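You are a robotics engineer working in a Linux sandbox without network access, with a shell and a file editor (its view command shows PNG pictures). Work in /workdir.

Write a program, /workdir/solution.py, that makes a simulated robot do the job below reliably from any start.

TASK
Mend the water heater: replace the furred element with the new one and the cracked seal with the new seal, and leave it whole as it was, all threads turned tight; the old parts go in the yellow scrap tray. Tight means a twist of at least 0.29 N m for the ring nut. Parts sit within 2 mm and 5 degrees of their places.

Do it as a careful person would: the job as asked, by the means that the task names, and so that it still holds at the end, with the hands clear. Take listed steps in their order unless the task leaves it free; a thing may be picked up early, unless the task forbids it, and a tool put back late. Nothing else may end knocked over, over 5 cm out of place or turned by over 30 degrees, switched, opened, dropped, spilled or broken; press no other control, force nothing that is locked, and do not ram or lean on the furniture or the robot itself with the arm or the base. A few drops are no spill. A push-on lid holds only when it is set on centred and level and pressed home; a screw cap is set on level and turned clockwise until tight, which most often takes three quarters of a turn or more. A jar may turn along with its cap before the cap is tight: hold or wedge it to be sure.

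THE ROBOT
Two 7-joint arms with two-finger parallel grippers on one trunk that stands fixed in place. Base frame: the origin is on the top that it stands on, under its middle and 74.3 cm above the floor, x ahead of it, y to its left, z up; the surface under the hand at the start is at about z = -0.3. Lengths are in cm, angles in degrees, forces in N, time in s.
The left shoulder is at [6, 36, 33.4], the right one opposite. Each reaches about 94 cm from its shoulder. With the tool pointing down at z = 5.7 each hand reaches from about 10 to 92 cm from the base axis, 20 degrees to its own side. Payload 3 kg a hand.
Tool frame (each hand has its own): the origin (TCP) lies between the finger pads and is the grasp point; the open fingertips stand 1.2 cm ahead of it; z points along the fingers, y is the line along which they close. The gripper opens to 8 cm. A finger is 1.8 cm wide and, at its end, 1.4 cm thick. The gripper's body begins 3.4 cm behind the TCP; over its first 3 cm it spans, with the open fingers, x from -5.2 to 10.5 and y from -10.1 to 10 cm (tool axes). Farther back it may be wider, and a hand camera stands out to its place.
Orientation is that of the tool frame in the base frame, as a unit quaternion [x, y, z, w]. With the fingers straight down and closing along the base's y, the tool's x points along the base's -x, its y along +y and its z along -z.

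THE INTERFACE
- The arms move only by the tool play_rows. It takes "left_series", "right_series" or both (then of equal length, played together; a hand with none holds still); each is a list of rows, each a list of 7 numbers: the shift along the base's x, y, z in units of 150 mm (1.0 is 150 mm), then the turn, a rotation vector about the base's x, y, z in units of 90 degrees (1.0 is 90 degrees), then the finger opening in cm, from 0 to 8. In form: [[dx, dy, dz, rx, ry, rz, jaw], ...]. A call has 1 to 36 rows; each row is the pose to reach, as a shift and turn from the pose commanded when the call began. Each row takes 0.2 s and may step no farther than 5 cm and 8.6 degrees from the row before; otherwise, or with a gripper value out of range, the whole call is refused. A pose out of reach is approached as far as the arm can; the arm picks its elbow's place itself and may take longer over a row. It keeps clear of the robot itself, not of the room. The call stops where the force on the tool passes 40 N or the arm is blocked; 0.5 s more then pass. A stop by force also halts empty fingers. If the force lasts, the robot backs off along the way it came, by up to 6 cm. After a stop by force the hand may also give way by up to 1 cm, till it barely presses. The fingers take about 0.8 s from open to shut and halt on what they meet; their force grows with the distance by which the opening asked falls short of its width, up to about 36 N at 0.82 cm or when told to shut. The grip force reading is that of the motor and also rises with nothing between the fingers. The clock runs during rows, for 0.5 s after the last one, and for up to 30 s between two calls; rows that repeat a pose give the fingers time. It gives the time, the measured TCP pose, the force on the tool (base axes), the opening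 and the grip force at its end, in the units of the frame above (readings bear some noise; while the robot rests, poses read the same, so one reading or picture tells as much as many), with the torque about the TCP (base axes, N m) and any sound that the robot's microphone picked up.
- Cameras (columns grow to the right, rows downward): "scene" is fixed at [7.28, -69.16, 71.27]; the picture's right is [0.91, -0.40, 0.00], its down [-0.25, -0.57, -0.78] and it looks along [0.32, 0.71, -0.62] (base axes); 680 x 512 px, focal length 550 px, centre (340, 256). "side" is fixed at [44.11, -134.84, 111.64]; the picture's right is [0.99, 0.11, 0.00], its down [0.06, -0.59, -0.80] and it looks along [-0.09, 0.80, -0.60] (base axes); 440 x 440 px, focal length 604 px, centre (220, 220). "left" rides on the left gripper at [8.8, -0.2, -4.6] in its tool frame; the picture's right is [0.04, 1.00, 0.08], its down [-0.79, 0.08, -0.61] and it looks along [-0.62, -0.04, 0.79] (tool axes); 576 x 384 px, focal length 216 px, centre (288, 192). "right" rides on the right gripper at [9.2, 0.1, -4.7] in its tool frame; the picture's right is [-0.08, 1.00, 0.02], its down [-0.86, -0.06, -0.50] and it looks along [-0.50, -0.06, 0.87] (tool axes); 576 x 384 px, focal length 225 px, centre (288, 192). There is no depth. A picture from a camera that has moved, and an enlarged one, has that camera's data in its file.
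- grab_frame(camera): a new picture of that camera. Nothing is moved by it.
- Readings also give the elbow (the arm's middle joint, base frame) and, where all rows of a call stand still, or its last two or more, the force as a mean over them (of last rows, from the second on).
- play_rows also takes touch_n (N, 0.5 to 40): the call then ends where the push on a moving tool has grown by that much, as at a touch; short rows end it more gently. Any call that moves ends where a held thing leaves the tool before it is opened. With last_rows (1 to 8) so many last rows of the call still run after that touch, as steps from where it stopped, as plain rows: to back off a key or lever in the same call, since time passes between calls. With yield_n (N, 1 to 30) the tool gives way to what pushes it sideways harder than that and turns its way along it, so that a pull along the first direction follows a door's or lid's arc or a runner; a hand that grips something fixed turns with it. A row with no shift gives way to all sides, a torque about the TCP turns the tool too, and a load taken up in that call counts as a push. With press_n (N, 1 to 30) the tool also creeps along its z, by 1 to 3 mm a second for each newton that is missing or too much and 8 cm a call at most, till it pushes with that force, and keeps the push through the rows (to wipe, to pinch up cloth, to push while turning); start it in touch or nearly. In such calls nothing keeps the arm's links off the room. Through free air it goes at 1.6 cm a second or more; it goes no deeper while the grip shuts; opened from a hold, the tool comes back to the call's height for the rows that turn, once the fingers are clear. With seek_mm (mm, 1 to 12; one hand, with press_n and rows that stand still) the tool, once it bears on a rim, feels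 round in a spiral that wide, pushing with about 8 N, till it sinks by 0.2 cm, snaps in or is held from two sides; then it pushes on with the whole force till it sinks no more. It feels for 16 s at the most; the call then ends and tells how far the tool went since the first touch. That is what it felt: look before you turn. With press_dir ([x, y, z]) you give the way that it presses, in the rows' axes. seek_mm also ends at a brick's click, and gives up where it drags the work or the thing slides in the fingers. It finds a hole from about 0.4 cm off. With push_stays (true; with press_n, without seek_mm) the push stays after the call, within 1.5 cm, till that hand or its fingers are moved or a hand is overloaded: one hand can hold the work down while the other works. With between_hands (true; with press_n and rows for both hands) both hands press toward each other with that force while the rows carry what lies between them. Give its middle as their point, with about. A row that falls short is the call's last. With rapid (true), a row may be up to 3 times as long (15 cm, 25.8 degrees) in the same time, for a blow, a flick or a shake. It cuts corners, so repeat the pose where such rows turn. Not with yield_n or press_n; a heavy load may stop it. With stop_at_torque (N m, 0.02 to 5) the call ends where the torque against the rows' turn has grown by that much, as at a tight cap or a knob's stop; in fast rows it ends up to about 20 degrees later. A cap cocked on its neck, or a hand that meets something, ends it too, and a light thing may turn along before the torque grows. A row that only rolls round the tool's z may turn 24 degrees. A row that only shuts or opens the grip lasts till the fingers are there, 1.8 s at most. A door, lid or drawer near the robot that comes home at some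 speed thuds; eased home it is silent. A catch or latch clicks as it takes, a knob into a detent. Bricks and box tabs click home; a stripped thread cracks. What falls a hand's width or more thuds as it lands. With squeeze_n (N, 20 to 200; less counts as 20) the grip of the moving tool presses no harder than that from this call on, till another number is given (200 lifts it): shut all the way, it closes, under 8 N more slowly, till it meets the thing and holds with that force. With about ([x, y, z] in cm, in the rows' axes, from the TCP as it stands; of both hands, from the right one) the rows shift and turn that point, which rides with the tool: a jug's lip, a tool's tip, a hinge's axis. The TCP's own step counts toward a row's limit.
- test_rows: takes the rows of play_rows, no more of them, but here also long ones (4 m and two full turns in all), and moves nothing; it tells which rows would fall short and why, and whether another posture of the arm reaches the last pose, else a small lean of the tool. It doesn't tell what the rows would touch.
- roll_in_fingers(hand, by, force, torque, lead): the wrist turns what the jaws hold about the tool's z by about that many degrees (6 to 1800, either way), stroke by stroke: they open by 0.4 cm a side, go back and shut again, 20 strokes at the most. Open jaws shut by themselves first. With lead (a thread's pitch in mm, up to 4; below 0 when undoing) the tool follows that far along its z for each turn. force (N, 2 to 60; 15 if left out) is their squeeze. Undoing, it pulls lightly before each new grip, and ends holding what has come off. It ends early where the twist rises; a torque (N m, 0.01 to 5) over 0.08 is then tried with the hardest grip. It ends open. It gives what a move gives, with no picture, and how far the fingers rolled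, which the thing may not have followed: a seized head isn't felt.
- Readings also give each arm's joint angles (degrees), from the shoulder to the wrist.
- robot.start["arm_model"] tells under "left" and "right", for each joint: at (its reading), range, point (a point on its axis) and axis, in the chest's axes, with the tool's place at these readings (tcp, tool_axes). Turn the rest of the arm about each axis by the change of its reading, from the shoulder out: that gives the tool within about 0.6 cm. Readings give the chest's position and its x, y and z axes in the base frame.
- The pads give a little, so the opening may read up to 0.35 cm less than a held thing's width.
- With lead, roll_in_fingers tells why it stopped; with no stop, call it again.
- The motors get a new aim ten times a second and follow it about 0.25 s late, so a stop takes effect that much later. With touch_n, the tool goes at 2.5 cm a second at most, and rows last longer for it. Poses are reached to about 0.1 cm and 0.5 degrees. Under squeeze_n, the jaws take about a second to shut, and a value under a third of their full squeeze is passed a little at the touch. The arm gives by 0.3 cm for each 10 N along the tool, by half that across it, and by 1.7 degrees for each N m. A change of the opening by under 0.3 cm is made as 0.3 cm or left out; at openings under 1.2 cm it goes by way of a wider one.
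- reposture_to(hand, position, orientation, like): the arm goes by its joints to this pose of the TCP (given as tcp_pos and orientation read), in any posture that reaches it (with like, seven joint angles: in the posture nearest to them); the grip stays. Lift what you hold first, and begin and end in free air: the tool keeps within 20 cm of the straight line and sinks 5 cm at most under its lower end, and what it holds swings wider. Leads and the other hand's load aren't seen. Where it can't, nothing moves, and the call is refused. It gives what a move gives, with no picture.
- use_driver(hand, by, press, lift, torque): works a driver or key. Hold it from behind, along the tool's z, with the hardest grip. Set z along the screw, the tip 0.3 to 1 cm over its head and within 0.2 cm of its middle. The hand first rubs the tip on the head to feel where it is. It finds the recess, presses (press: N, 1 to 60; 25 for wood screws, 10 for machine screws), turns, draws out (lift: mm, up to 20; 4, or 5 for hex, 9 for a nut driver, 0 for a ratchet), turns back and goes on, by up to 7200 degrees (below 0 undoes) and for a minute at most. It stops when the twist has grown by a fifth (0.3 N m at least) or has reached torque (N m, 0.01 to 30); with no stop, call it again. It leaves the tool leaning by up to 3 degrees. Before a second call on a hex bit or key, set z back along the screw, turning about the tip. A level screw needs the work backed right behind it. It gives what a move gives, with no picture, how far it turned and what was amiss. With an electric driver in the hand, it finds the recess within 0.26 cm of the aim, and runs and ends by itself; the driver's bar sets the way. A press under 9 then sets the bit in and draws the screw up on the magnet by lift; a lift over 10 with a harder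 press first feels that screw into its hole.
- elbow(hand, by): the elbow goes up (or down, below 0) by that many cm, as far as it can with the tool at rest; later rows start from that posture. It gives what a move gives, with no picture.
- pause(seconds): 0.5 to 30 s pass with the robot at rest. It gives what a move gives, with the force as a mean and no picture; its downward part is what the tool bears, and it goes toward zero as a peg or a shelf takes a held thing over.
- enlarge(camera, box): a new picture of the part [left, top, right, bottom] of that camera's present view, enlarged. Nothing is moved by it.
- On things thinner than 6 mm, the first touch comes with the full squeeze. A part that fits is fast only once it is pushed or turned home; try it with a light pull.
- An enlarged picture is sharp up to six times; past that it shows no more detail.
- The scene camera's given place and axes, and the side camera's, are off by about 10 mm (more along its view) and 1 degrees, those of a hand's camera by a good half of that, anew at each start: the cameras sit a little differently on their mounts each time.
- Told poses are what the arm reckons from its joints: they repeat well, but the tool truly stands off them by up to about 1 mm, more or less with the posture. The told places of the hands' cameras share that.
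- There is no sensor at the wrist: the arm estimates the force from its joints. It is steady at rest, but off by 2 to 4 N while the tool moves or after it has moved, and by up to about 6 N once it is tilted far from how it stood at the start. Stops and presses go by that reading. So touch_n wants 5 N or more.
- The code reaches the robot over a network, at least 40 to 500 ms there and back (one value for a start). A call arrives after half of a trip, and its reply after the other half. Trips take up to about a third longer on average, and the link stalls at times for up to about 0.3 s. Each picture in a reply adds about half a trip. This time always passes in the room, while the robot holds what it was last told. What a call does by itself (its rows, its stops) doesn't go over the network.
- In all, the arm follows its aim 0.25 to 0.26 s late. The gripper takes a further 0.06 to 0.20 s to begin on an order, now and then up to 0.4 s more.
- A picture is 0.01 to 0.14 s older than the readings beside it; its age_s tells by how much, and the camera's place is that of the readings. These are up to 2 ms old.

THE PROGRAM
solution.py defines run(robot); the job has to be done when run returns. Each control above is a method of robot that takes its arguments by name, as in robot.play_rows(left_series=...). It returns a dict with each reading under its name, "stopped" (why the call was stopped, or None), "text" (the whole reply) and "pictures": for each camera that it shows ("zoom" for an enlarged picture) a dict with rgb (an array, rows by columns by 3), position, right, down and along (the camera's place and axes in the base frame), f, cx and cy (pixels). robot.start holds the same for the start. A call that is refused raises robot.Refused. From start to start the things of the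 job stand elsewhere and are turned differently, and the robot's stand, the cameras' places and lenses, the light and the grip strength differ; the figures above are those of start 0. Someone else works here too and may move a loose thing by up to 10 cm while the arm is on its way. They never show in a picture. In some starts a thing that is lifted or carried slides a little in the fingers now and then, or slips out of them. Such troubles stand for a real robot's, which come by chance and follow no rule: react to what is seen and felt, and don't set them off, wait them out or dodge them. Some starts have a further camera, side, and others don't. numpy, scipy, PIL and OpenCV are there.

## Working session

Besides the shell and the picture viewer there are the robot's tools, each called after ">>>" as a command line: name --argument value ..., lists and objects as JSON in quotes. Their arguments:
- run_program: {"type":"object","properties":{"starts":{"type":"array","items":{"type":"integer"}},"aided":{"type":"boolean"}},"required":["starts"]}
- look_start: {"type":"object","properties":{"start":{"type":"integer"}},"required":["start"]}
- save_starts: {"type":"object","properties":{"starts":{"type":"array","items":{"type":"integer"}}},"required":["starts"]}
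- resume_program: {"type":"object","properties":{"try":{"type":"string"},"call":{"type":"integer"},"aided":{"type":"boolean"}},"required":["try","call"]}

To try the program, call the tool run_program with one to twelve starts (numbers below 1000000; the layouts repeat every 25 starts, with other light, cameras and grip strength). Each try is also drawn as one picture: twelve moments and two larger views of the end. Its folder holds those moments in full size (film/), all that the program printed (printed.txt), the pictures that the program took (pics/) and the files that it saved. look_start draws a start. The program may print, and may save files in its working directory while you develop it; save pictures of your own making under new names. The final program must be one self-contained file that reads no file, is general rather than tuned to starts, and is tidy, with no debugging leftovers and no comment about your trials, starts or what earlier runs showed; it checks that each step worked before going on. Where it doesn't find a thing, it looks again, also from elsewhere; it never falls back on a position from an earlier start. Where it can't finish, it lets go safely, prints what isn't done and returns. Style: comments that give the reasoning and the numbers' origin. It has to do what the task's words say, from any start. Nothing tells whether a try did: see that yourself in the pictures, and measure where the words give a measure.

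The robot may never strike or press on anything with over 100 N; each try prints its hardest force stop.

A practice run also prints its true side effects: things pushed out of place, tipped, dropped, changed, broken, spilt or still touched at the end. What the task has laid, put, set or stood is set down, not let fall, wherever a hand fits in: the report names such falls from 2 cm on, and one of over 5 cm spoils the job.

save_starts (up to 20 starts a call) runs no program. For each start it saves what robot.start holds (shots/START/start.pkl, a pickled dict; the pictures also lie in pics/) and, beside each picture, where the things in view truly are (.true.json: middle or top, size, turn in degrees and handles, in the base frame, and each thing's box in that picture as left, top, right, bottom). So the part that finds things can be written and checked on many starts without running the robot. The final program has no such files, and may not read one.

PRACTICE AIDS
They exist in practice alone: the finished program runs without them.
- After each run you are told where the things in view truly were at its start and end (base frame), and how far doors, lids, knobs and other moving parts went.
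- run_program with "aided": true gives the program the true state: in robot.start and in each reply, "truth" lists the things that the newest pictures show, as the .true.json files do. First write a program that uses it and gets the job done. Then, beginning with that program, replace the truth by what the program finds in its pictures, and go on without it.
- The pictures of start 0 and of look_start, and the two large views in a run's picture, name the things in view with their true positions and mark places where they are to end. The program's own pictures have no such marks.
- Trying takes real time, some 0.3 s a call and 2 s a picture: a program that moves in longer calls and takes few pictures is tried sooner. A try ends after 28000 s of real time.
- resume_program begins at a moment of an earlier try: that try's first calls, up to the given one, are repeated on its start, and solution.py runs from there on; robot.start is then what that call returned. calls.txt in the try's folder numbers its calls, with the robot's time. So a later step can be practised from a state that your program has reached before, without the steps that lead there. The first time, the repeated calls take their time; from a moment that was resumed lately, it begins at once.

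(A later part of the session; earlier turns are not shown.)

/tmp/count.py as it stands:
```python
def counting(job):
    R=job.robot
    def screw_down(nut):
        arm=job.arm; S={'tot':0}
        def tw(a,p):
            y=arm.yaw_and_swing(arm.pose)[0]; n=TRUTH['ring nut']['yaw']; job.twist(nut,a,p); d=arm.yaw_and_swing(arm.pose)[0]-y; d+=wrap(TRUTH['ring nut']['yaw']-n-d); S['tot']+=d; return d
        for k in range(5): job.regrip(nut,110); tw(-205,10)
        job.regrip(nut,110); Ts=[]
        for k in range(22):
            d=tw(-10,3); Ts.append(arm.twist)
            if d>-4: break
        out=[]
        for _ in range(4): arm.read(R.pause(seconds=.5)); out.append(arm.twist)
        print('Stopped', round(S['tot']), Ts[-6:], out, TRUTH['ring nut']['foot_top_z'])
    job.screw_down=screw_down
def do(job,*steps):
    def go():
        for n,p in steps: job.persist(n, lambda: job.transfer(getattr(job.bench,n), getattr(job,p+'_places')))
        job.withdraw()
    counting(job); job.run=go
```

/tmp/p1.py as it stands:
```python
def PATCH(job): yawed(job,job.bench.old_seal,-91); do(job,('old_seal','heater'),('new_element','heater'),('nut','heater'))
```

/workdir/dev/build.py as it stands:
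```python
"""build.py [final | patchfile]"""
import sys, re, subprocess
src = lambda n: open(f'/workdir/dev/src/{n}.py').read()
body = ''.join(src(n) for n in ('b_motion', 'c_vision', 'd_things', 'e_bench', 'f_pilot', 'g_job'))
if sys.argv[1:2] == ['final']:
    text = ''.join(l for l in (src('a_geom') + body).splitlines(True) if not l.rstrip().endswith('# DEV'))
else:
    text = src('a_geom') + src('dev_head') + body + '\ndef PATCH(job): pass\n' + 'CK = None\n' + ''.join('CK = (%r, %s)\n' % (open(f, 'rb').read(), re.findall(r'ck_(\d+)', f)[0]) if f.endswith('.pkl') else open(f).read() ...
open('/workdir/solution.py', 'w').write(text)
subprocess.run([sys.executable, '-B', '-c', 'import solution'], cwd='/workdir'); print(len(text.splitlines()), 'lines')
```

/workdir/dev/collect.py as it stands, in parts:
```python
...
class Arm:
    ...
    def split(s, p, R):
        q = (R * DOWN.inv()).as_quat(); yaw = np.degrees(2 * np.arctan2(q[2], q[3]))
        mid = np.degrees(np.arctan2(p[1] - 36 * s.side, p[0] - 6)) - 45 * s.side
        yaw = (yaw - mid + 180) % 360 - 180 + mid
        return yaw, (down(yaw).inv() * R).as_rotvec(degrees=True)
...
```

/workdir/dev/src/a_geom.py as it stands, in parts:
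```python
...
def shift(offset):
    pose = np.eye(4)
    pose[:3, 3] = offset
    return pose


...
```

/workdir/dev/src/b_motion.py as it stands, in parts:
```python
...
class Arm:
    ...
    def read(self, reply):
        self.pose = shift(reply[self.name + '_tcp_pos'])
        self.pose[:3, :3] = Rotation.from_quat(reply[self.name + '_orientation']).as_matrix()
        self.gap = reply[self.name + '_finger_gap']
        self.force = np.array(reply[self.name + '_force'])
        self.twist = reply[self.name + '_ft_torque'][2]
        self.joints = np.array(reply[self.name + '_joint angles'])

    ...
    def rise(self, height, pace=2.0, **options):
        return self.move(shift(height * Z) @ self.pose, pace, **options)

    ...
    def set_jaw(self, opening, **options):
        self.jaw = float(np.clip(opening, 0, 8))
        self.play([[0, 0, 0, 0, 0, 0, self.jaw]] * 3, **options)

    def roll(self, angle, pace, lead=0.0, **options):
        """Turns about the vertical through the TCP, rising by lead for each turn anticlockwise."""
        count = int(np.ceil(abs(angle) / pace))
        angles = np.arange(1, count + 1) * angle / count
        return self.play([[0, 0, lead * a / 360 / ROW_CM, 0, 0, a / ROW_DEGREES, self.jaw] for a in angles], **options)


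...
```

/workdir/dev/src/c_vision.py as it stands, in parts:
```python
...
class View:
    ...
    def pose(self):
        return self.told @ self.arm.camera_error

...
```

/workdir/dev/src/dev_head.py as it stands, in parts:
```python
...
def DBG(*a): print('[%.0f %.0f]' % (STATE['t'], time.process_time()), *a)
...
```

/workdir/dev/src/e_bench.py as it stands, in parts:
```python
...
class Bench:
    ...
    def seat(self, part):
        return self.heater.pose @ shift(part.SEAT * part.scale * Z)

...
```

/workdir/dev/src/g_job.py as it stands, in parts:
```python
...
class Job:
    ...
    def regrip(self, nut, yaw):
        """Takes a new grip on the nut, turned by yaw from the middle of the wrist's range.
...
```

```bash
cd /workdir && for r in 043 044 045 046; do echo $r; grep -E "  go |seat|lower|heard" runs/${r}_start0/log.txt | cut -c1-120; done
```

```text
043
[216 1]   go right [34.1  2.6 14.4] [104.0, array([-0., -0., -0.])] cost 0.1 (0, 0)
[224 1]    lower False -0.01
[231 1]   go right [34.2  2.6 14.4] [105.0, array([0., 0., 0.])] cost 0.1 None
[243 2]    lower False -0.04
[245 2]    lower True 0.03
[249 2]   seat furred element [-0.04 -0.03 -0.  ] lean 0.3 twist -0.5
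[259 3]   go right [55.2 -3.4  2.7] [85.0, array([-0.,  1.,  0.])] cost 0.2 (0, 0)
[266 4]    lower False -0.01
[274 4]   go right [34.2  2.6 14.2] [105.0, array([ 0.,  1., -0.])] cost 0.2 None
[283 4]    lower False 0.03
[285 4]    lower True -0.13
[409 4]   seat ring nut [-0.01  0.02 -0.05] lean 0.7 twist -0.0
044
[298 3]   go left [ 24.4 -16.8  10.3] [-120.0, array([ 0., -0., -0.])] cost 3.1 (0, 0)
[305 3]    lower False 0.03
[314 3]   go left [34.1  2.6 14.5] [-163.0, array([ 0.,  0., -0.])] cost 0.7 None
[324 4]    lower False 0.08
[327 4]    lower True 0.03
[330 4]   seat new element [ 0.05  0.03 -0.05] lean 0.1 twist -0.7
[343 5]   go left [55.2 -3.4  2.7] [-50.0, array([ 0., -0.,  0.])] cost 0.6 (0, 0)
[349 5]    lower False 0.03
[357 5]   go left [34.1  2.7 14.3] [-91.0, array([ 0., -0., -0.])] cost 0.1 None
[366 5]    lower False 0.04
[368 5]    lower True -0.13
[496 5]   seat ring nut [-0.07  0.03 -0.15] lean 0.5 twist -0.0
045
[380 5]   go left [ 20.3 -25.7   1.3] [-154.0, array([0., 0., 0.])] cost 8.3 912
[387 5]    lower False 0.07
[397 5]   go left [32.   2.6 12.9] [-91.0, array([0., 0., 0.])] cost 0.1 None
[404 5]    lower True 0.02
[408 6]   seat new seal [ 0.06 -0.06  0.13] lean 1.2 twist 0.0
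[418 6]   go left [ 24.4 -16.8  10.3] [-120.0, array([ 0., -0., -0.])] cost 0.1 (0, 0)
[425 7]    lower False 0.04
[433 7]   go left [34.2  2.6 14.4] [-163.0, array([-0., -0.,  0.])] cost 0.7 None
[444 7]    lower False 0.02
[446 7]    lower True 0.02
[450 7]   seat new element [ 0.05 -0.02 -0.03] lean 0.6 twist -0.2
[462 8]   go left [55.2 -3.4  2.7] [-50.0, array([ 0., -0.,  0.])] cost 0.5 (0, 0)
[469 8]    lower False 0.03
[477 8]   go left [34.2  2.6 14.2] [-91.0, array([0., 0., 0.])] cost 0.2 None
[486 8]    lower False -0.01
[488 8]    lower True -0.1
[616 9]   seat ring nut [-0.01  0.02 -0.17] lean 0.4 twist -0.0
046
[258 1]   go right [32.   2.1 12.8] [104.0, array([-0.,  0., -0.])] cost 2.0 661
[266 3]    lower False 0.03
[272 3]   go right [32.   2.  12.9] [104.0, array([ 4., -1.,  0.])] cost 0.0 None
[279 3]    lower True -0.01
[283 4]   seat cracked seal [-0.02  0.    0.02] lean 1.1 twist 0.0
[334 7]   go left [ 24.4 -16.8  10.3] [-120.0, array([ 0., -0., -0.])] cost 3.1 (0, 0)
[341 8]    lower False 0.06
[349 8]   go left [34.1  2.6 14.4] [-163.0, array([-0.,  0., -0.])] cost 0.7 None
[360 8]    lower False -0.02
[362 8]    lower True 0.1
[366 8]   seat new element [0.02 0.01 0.08] lean 0.6 twist -0.6
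[378 9]   go left [55.2 -3.4  2.7] [-50.0, array([ 0., -0.,  0.])] cost 0.5 (0, 0)
[385 9]    lower False -0.01
[393 9]   go left [34.1  2.6 14.2] [-131.0, array([ 0.,  0., -0.])] cost 0.6 None
[401 10]    lower False 0.01
[404 10]    lower True -0.06
[529 10]   seat ring nut [ 0.03  0.03 -0.02] lean 0.4 twist -0.0
```

```bash
cd /workdir && python3 - <<'E'
s=open('/tmp/count.py').read()
s=s.replace('''        job.regrip(nut,110); Ts=[]
        for k in range(22):
''','''        Ts=[]; nut.SEAT-=1
        for k in range(110):
            if k%22==0: nut.pose=shift((0,0,TRUTH['ring nut']['foot_top_z'][0]-nut.pose[2,3]))@nut.pose if k else nut.pose; job.regrip(nut,110)
''').replace("Ts[-6:]","Ts[-9:]")
open('/tmp/count.py','w').write(s)
E
echo "def PATCH(job): do(job,('nut','heater'))" > /tmp/p1.py; python3 dev/build.py /tmp/count.py /tmp/p1.py runs/042_start0/ck_205.pkl
```

```text
1560 lines
```

>>> resume_program --try "042_start0" --call 205 --aided true

```text
start 0: the program ran to its end; ended at 846 s after 236 calls; force stops 0; side effects: wj ht nut is still touched; picture: runs/047_start0/film.png
truly, at the start (base frame, cm): new seal middle [21.3, -27.7, 0.1], turned -154.0 degrees; new element middle [24.3, -16.7, 5.7], turned 133.0 degrees; ring nut middle [34.1, 2.6, 11.6], turned -91.0 degrees; furred element middle [34.1, 2.6, 10.1], turned -91.0 degrees; yellow scrap tray top [28.9, 22.1, 0.1], turned -80.0 degrees; leaflet middle [57.1, 29.4, 13.2], turned -84.0 degrees; element stand middle [44.1, -21.7, 4.2], turned -4.0 degrees
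truly, at the end (base frame, cm): new seal middle [34.2, 2.6, 11.7], turned -54.0 degrees; new element middle [24.3, -16.7, 5.7], turned 133.0 degrees; ring nut middle [34.2, 2.6, 22.6], turned -180.0 degrees; furred element middle [24.1, 21.1, 6.0], turned -79.0 degrees; cracked seal middle [31.2, 24.5, 0.5], turned 40.0 degrees; yellow scrap tray top [28.9, 22.1, 0.1], turned -80.0 degrees; yellow scrap tray middle [28.9, 22.1, 1.1], turned -80.0 degrees; element stand middle [44.1, -21.7, 4.2], turned -4.0 degrees; leaflet middle [57.1, 29.4, 13.2], turned -84.0 degrees
CRASH ll last):
  File "solution.py", line 1556, in run
    try: job = Job(Spy(robot)); CK and RESTORE(job, *CK); PATCH(job); job.run()
                                                                      ~~~~~~~^^
  File "solution.py", line 1547, in go
    for n,p in steps: job.persist(n, lambda: job.transfer(getattr(job.bench,n), getattr(job,p+'_places')))
                      ~~~~~~~~~~~^^^^^^^^^^^^^^^^^^^^^^^^^^^^^^^^^^^^^^^^^^^^^^^^^^^^^^^^^^^^^^^^^^^^^^^^^
  File "solution.py", line 1251, in persist
    raise GiveUp(f'no attempt to {name} worked')
<run_path>.GiveUp: no attempt to nut worked

Stopped -1209 [-0.06, -0.09, -0.15, -0.16, -0.18, 0.06, 0.24, 0.87, 0.68] [0.63, 0.64, 0.58, 0.64] [10.0, 13.1]
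Trying again to nut: the ring nut does not sit right.
Trying again to nut: the ring nut caught on something on the way down.
Trying again to nut: the ring nut caught on something on the way down.
Trying again to nut: the ring nut caught on something on the way down.
Trying again to nut: the ring nut caught on something on the way down.
Trying again to nut: the ring nut caught on something on the way down.
Trying again to nut: the ring nut caught on something on the way down.
Trying again to nut: the ring nut caught on something on the way down.
[846 5] end
```

```bash
cd /workdir && python3 dev/build.py /tmp/count.py /tmp/p1.py runs/042_start0/ck_148.pkl
```

```text
1560 lines
```

>>> resume_program --try "042_start0" --call 148 --aided true

```text
start 0: the program ran to its end; ended at 720 s after 231 calls; force stops 0; side effects: wj ht nut is still touched; picture: runs/048_start0/film.png
truly, at the start (base frame, cm): new seal middle [21.3, -27.7, 0.1], turned -154.0 degrees; new element middle [24.3, -16.7, 5.7], turned 133.0 degrees; ring nut middle [34.1, 2.6, 11.6], turned -91.0 degrees; furred element middle [34.1, 2.6, 10.1], turned -91.0 degrees; yellow scrap tray top [28.9, 22.1, 0.1], turned -80.0 degrees; leaflet middle [57.1, 29.4, 13.2], turned -84.0 degrees; element stand middle [44.1, -21.7, 4.2], turned -4.0 degrees
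truly, at the end (base frame, cm): new seal middle [21.3, -27.7, 0.1], turned -154.0 degrees; new element middle [24.3, -16.7, 5.7], turned 133.0 degrees; ring nut middle [34.2, 2.6, 22.6], turned 93.0 degrees; furred element middle [24.1, 21.1, 6.0], turned -79.0 degrees; cracked seal middle [31.2, 24.5, 0.5], turned 40.0 degrees; yellow scrap tray top [28.9, 22.1, 0.1], turned -80.0 degrees; yellow scrap tray middle [28.9, 22.1, 1.1], turned -80.0 degrees; element stand middle [44.1, -21.7, 4.2], turned -4.0 degrees; leaflet middle [57.1, 29.4, 13.2], turned -84.0 degrees
CRASH ll last):
  File "solution.py", line 1556, in run
    try: job = Job(Spy(robot)); CK and RESTORE(job, *CK); PATCH(job); job.run()
                                                                      ~~~~~~~^^
  File "solution.py", line 1547, in go
    for n,p in steps: job.persist(n, lambda: job.transfer(getattr(job.bench,n), getattr(job,p+'_places')))
                      ~~~~~~~~~~~^^^^^^^^^^^^^^^^^^^^^^^^^^^^^^^^^^^^^^^^^^^^^^^^^^^^^^^^^^^^^^^^^^^^^^^^^
  File "solution.py", line 1251, in persist
    raise GiveUp(f'no attempt to {name} worked')
<run_path>.GiveUp: no attempt to nut worked

Stopped -1210 [0.05, 0.1, 0.08, 0.14, 0.06, 0.2, 0.32, 0.51, 0.76] [0.75, 0.75, 0.67, 0.69] [10.0, 13.1]
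Trying again to nut: the ring nut does not sit right.
Trying again to nut: the ring nut caught on something on the way down.
Trying again to nut: the ring nut caught on something on the way down.
Trying again to nut: the ring nut caught on something on the way down.
Trying again to nut: the ring nut caught on something on the way down.
Trying again to nut: the ring nut caught on something on the way down.
Trying again to nut: the ring nut caught on something on the way down.
Trying again to nut: the ring nut caught on something on the way down.
[720 4] end
```

```bash
cd /workdir && sed -i 's/; nut.SEAT-=1//' /tmp/count.py; cat > /tmp/p1.py <<'E'
def PATCH(job):
    do(job,('nut','heater')); R=job.robot
    def screw_down(nut):
        arm=job.arm
        def N():
            arm.rise(0); out=[]
            for _ in range(4): arm.read(R.pause(seconds=.5)); out.append(arm.twist)
            return TRUTH['ring nut']['yaw'],TRUTH['ring nut']['foot_top_z'],TRUTH['new element']['yaw'],TRUTH['new element']['foot_top_z'],out
        job.regrip(nut,0); DBG(N())
        for q in (.35,.35,.6,1,1.5,1.5):
            r=R.roll_in_fingers(hand=arm.name,by=-1500,force=30,torque=q,lead=3); arm.read(r)
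            DBG(q,r['stopped'],[l for l in r['text'].split('\n') if not l.startswith(('left_','right_','chest'))]); arm.jaw=0; arm.set_jaw(0); DBG(N())
        for k in range(5):
            nut.pose=job.bench.seat(nut); job.regrip(nut,60); arm.roll(-120,5); DBG('slip',N())
    job.screw_down=screw_down
E
python3 dev/build.py /tmp/count.py /tmp/p1.py runs/042_start0/ck_231.pkl
```

```text
1574 lines
```

>>> resume_program --try "042_start0" --call 231 --aided true

```text
start 0: the program ran to its end; ended at 3604 s after 1190 calls; force stops 0; side effects: none; picture: runs/049_start0/film.png
truly, at the start (base frame, cm): new seal middle [21.3, -27.7, 0.1], turned -154.0 degrees; new element middle [24.3, -16.7, 5.7], turned 133.0 degrees; ring nut middle [34.1, 2.6, 11.6], turned -91.0 degrees; furred element middle [34.1, 2.6, 10.1], turned -91.0 degrees; yellow scrap tray top [28.9, 22.1, 0.1], turned -80.0 degrees; leaflet middle [57.1, 29.4, 13.2], turned -84.0 degrees; element stand middle [44.1, -21.7, 4.2], turned -4.0 degrees
truly, at the end (base frame, cm): new seal middle [34.1, 2.6, 11.6], turned -54.0 degrees; new element middle [34.1, 2.6, 10.1], turned 92.0 degrees; ring nut middle [34.1, 2.6, 12.1], turned 62.0 degrees; furred element middle [24.1, 21.1, 6.0], turned -79.0 degrees; cracked seal middle [31.2, 24.5, 0.5], turned 40.0 degrees; yellow scrap tray top [28.9, 22.1, 0.1], turned -80.0 degrees; yellow scrap tray middle [28.9, 22.1, 1.1], turned -80.0 degrees; element stand middle [44.1, -21.7, 4.2], turned -4.0 degrees; leaflet middle [57.1, 29.4, 13.2], turned -84.0 degrees
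CRASH ll last):
  File "solution.py", line 1570, in run
    try: job = Job(Spy(robot)); CK and RESTORE(job, *CK); PATCH(job); job.run()
                                                                      ~~~~~~~^^
  File "solution.py", line 1547, in go
    for n,p in steps: job.persist(n, lambda: job.transfer(getattr(job.bench,n), getattr(job,p+'_places')))
                      ~~~~~~~~~~~^^^^^^^^^^^^^^^^^^^^^^^^^^^^^^^^^^^^^^^^^^^^^^^^^^^^^^^^^^^^^^^^^^^^^^^^^
  File "solution.py", line 1251, in persist
    raise GiveUp(f'no attempt to {name} worked')
<run_path>.GiveUp: no attempt to nut worked

Trying again to nut: the ring nut does not sit right.
Trying again to nut: the ring nut does not sit right.
Trying again to nut: the ring nut does not sit right.
Trying again to nut: the ring nut does not sit right.
Trying again to nut: the ring nut does not sit right.
Trying again to nut: the ring nut does not sit right.
Trying again to nut: the ring nut does not sit right.
Trying again to nut: the ring nut does not sit right.
[3604 13] end
```

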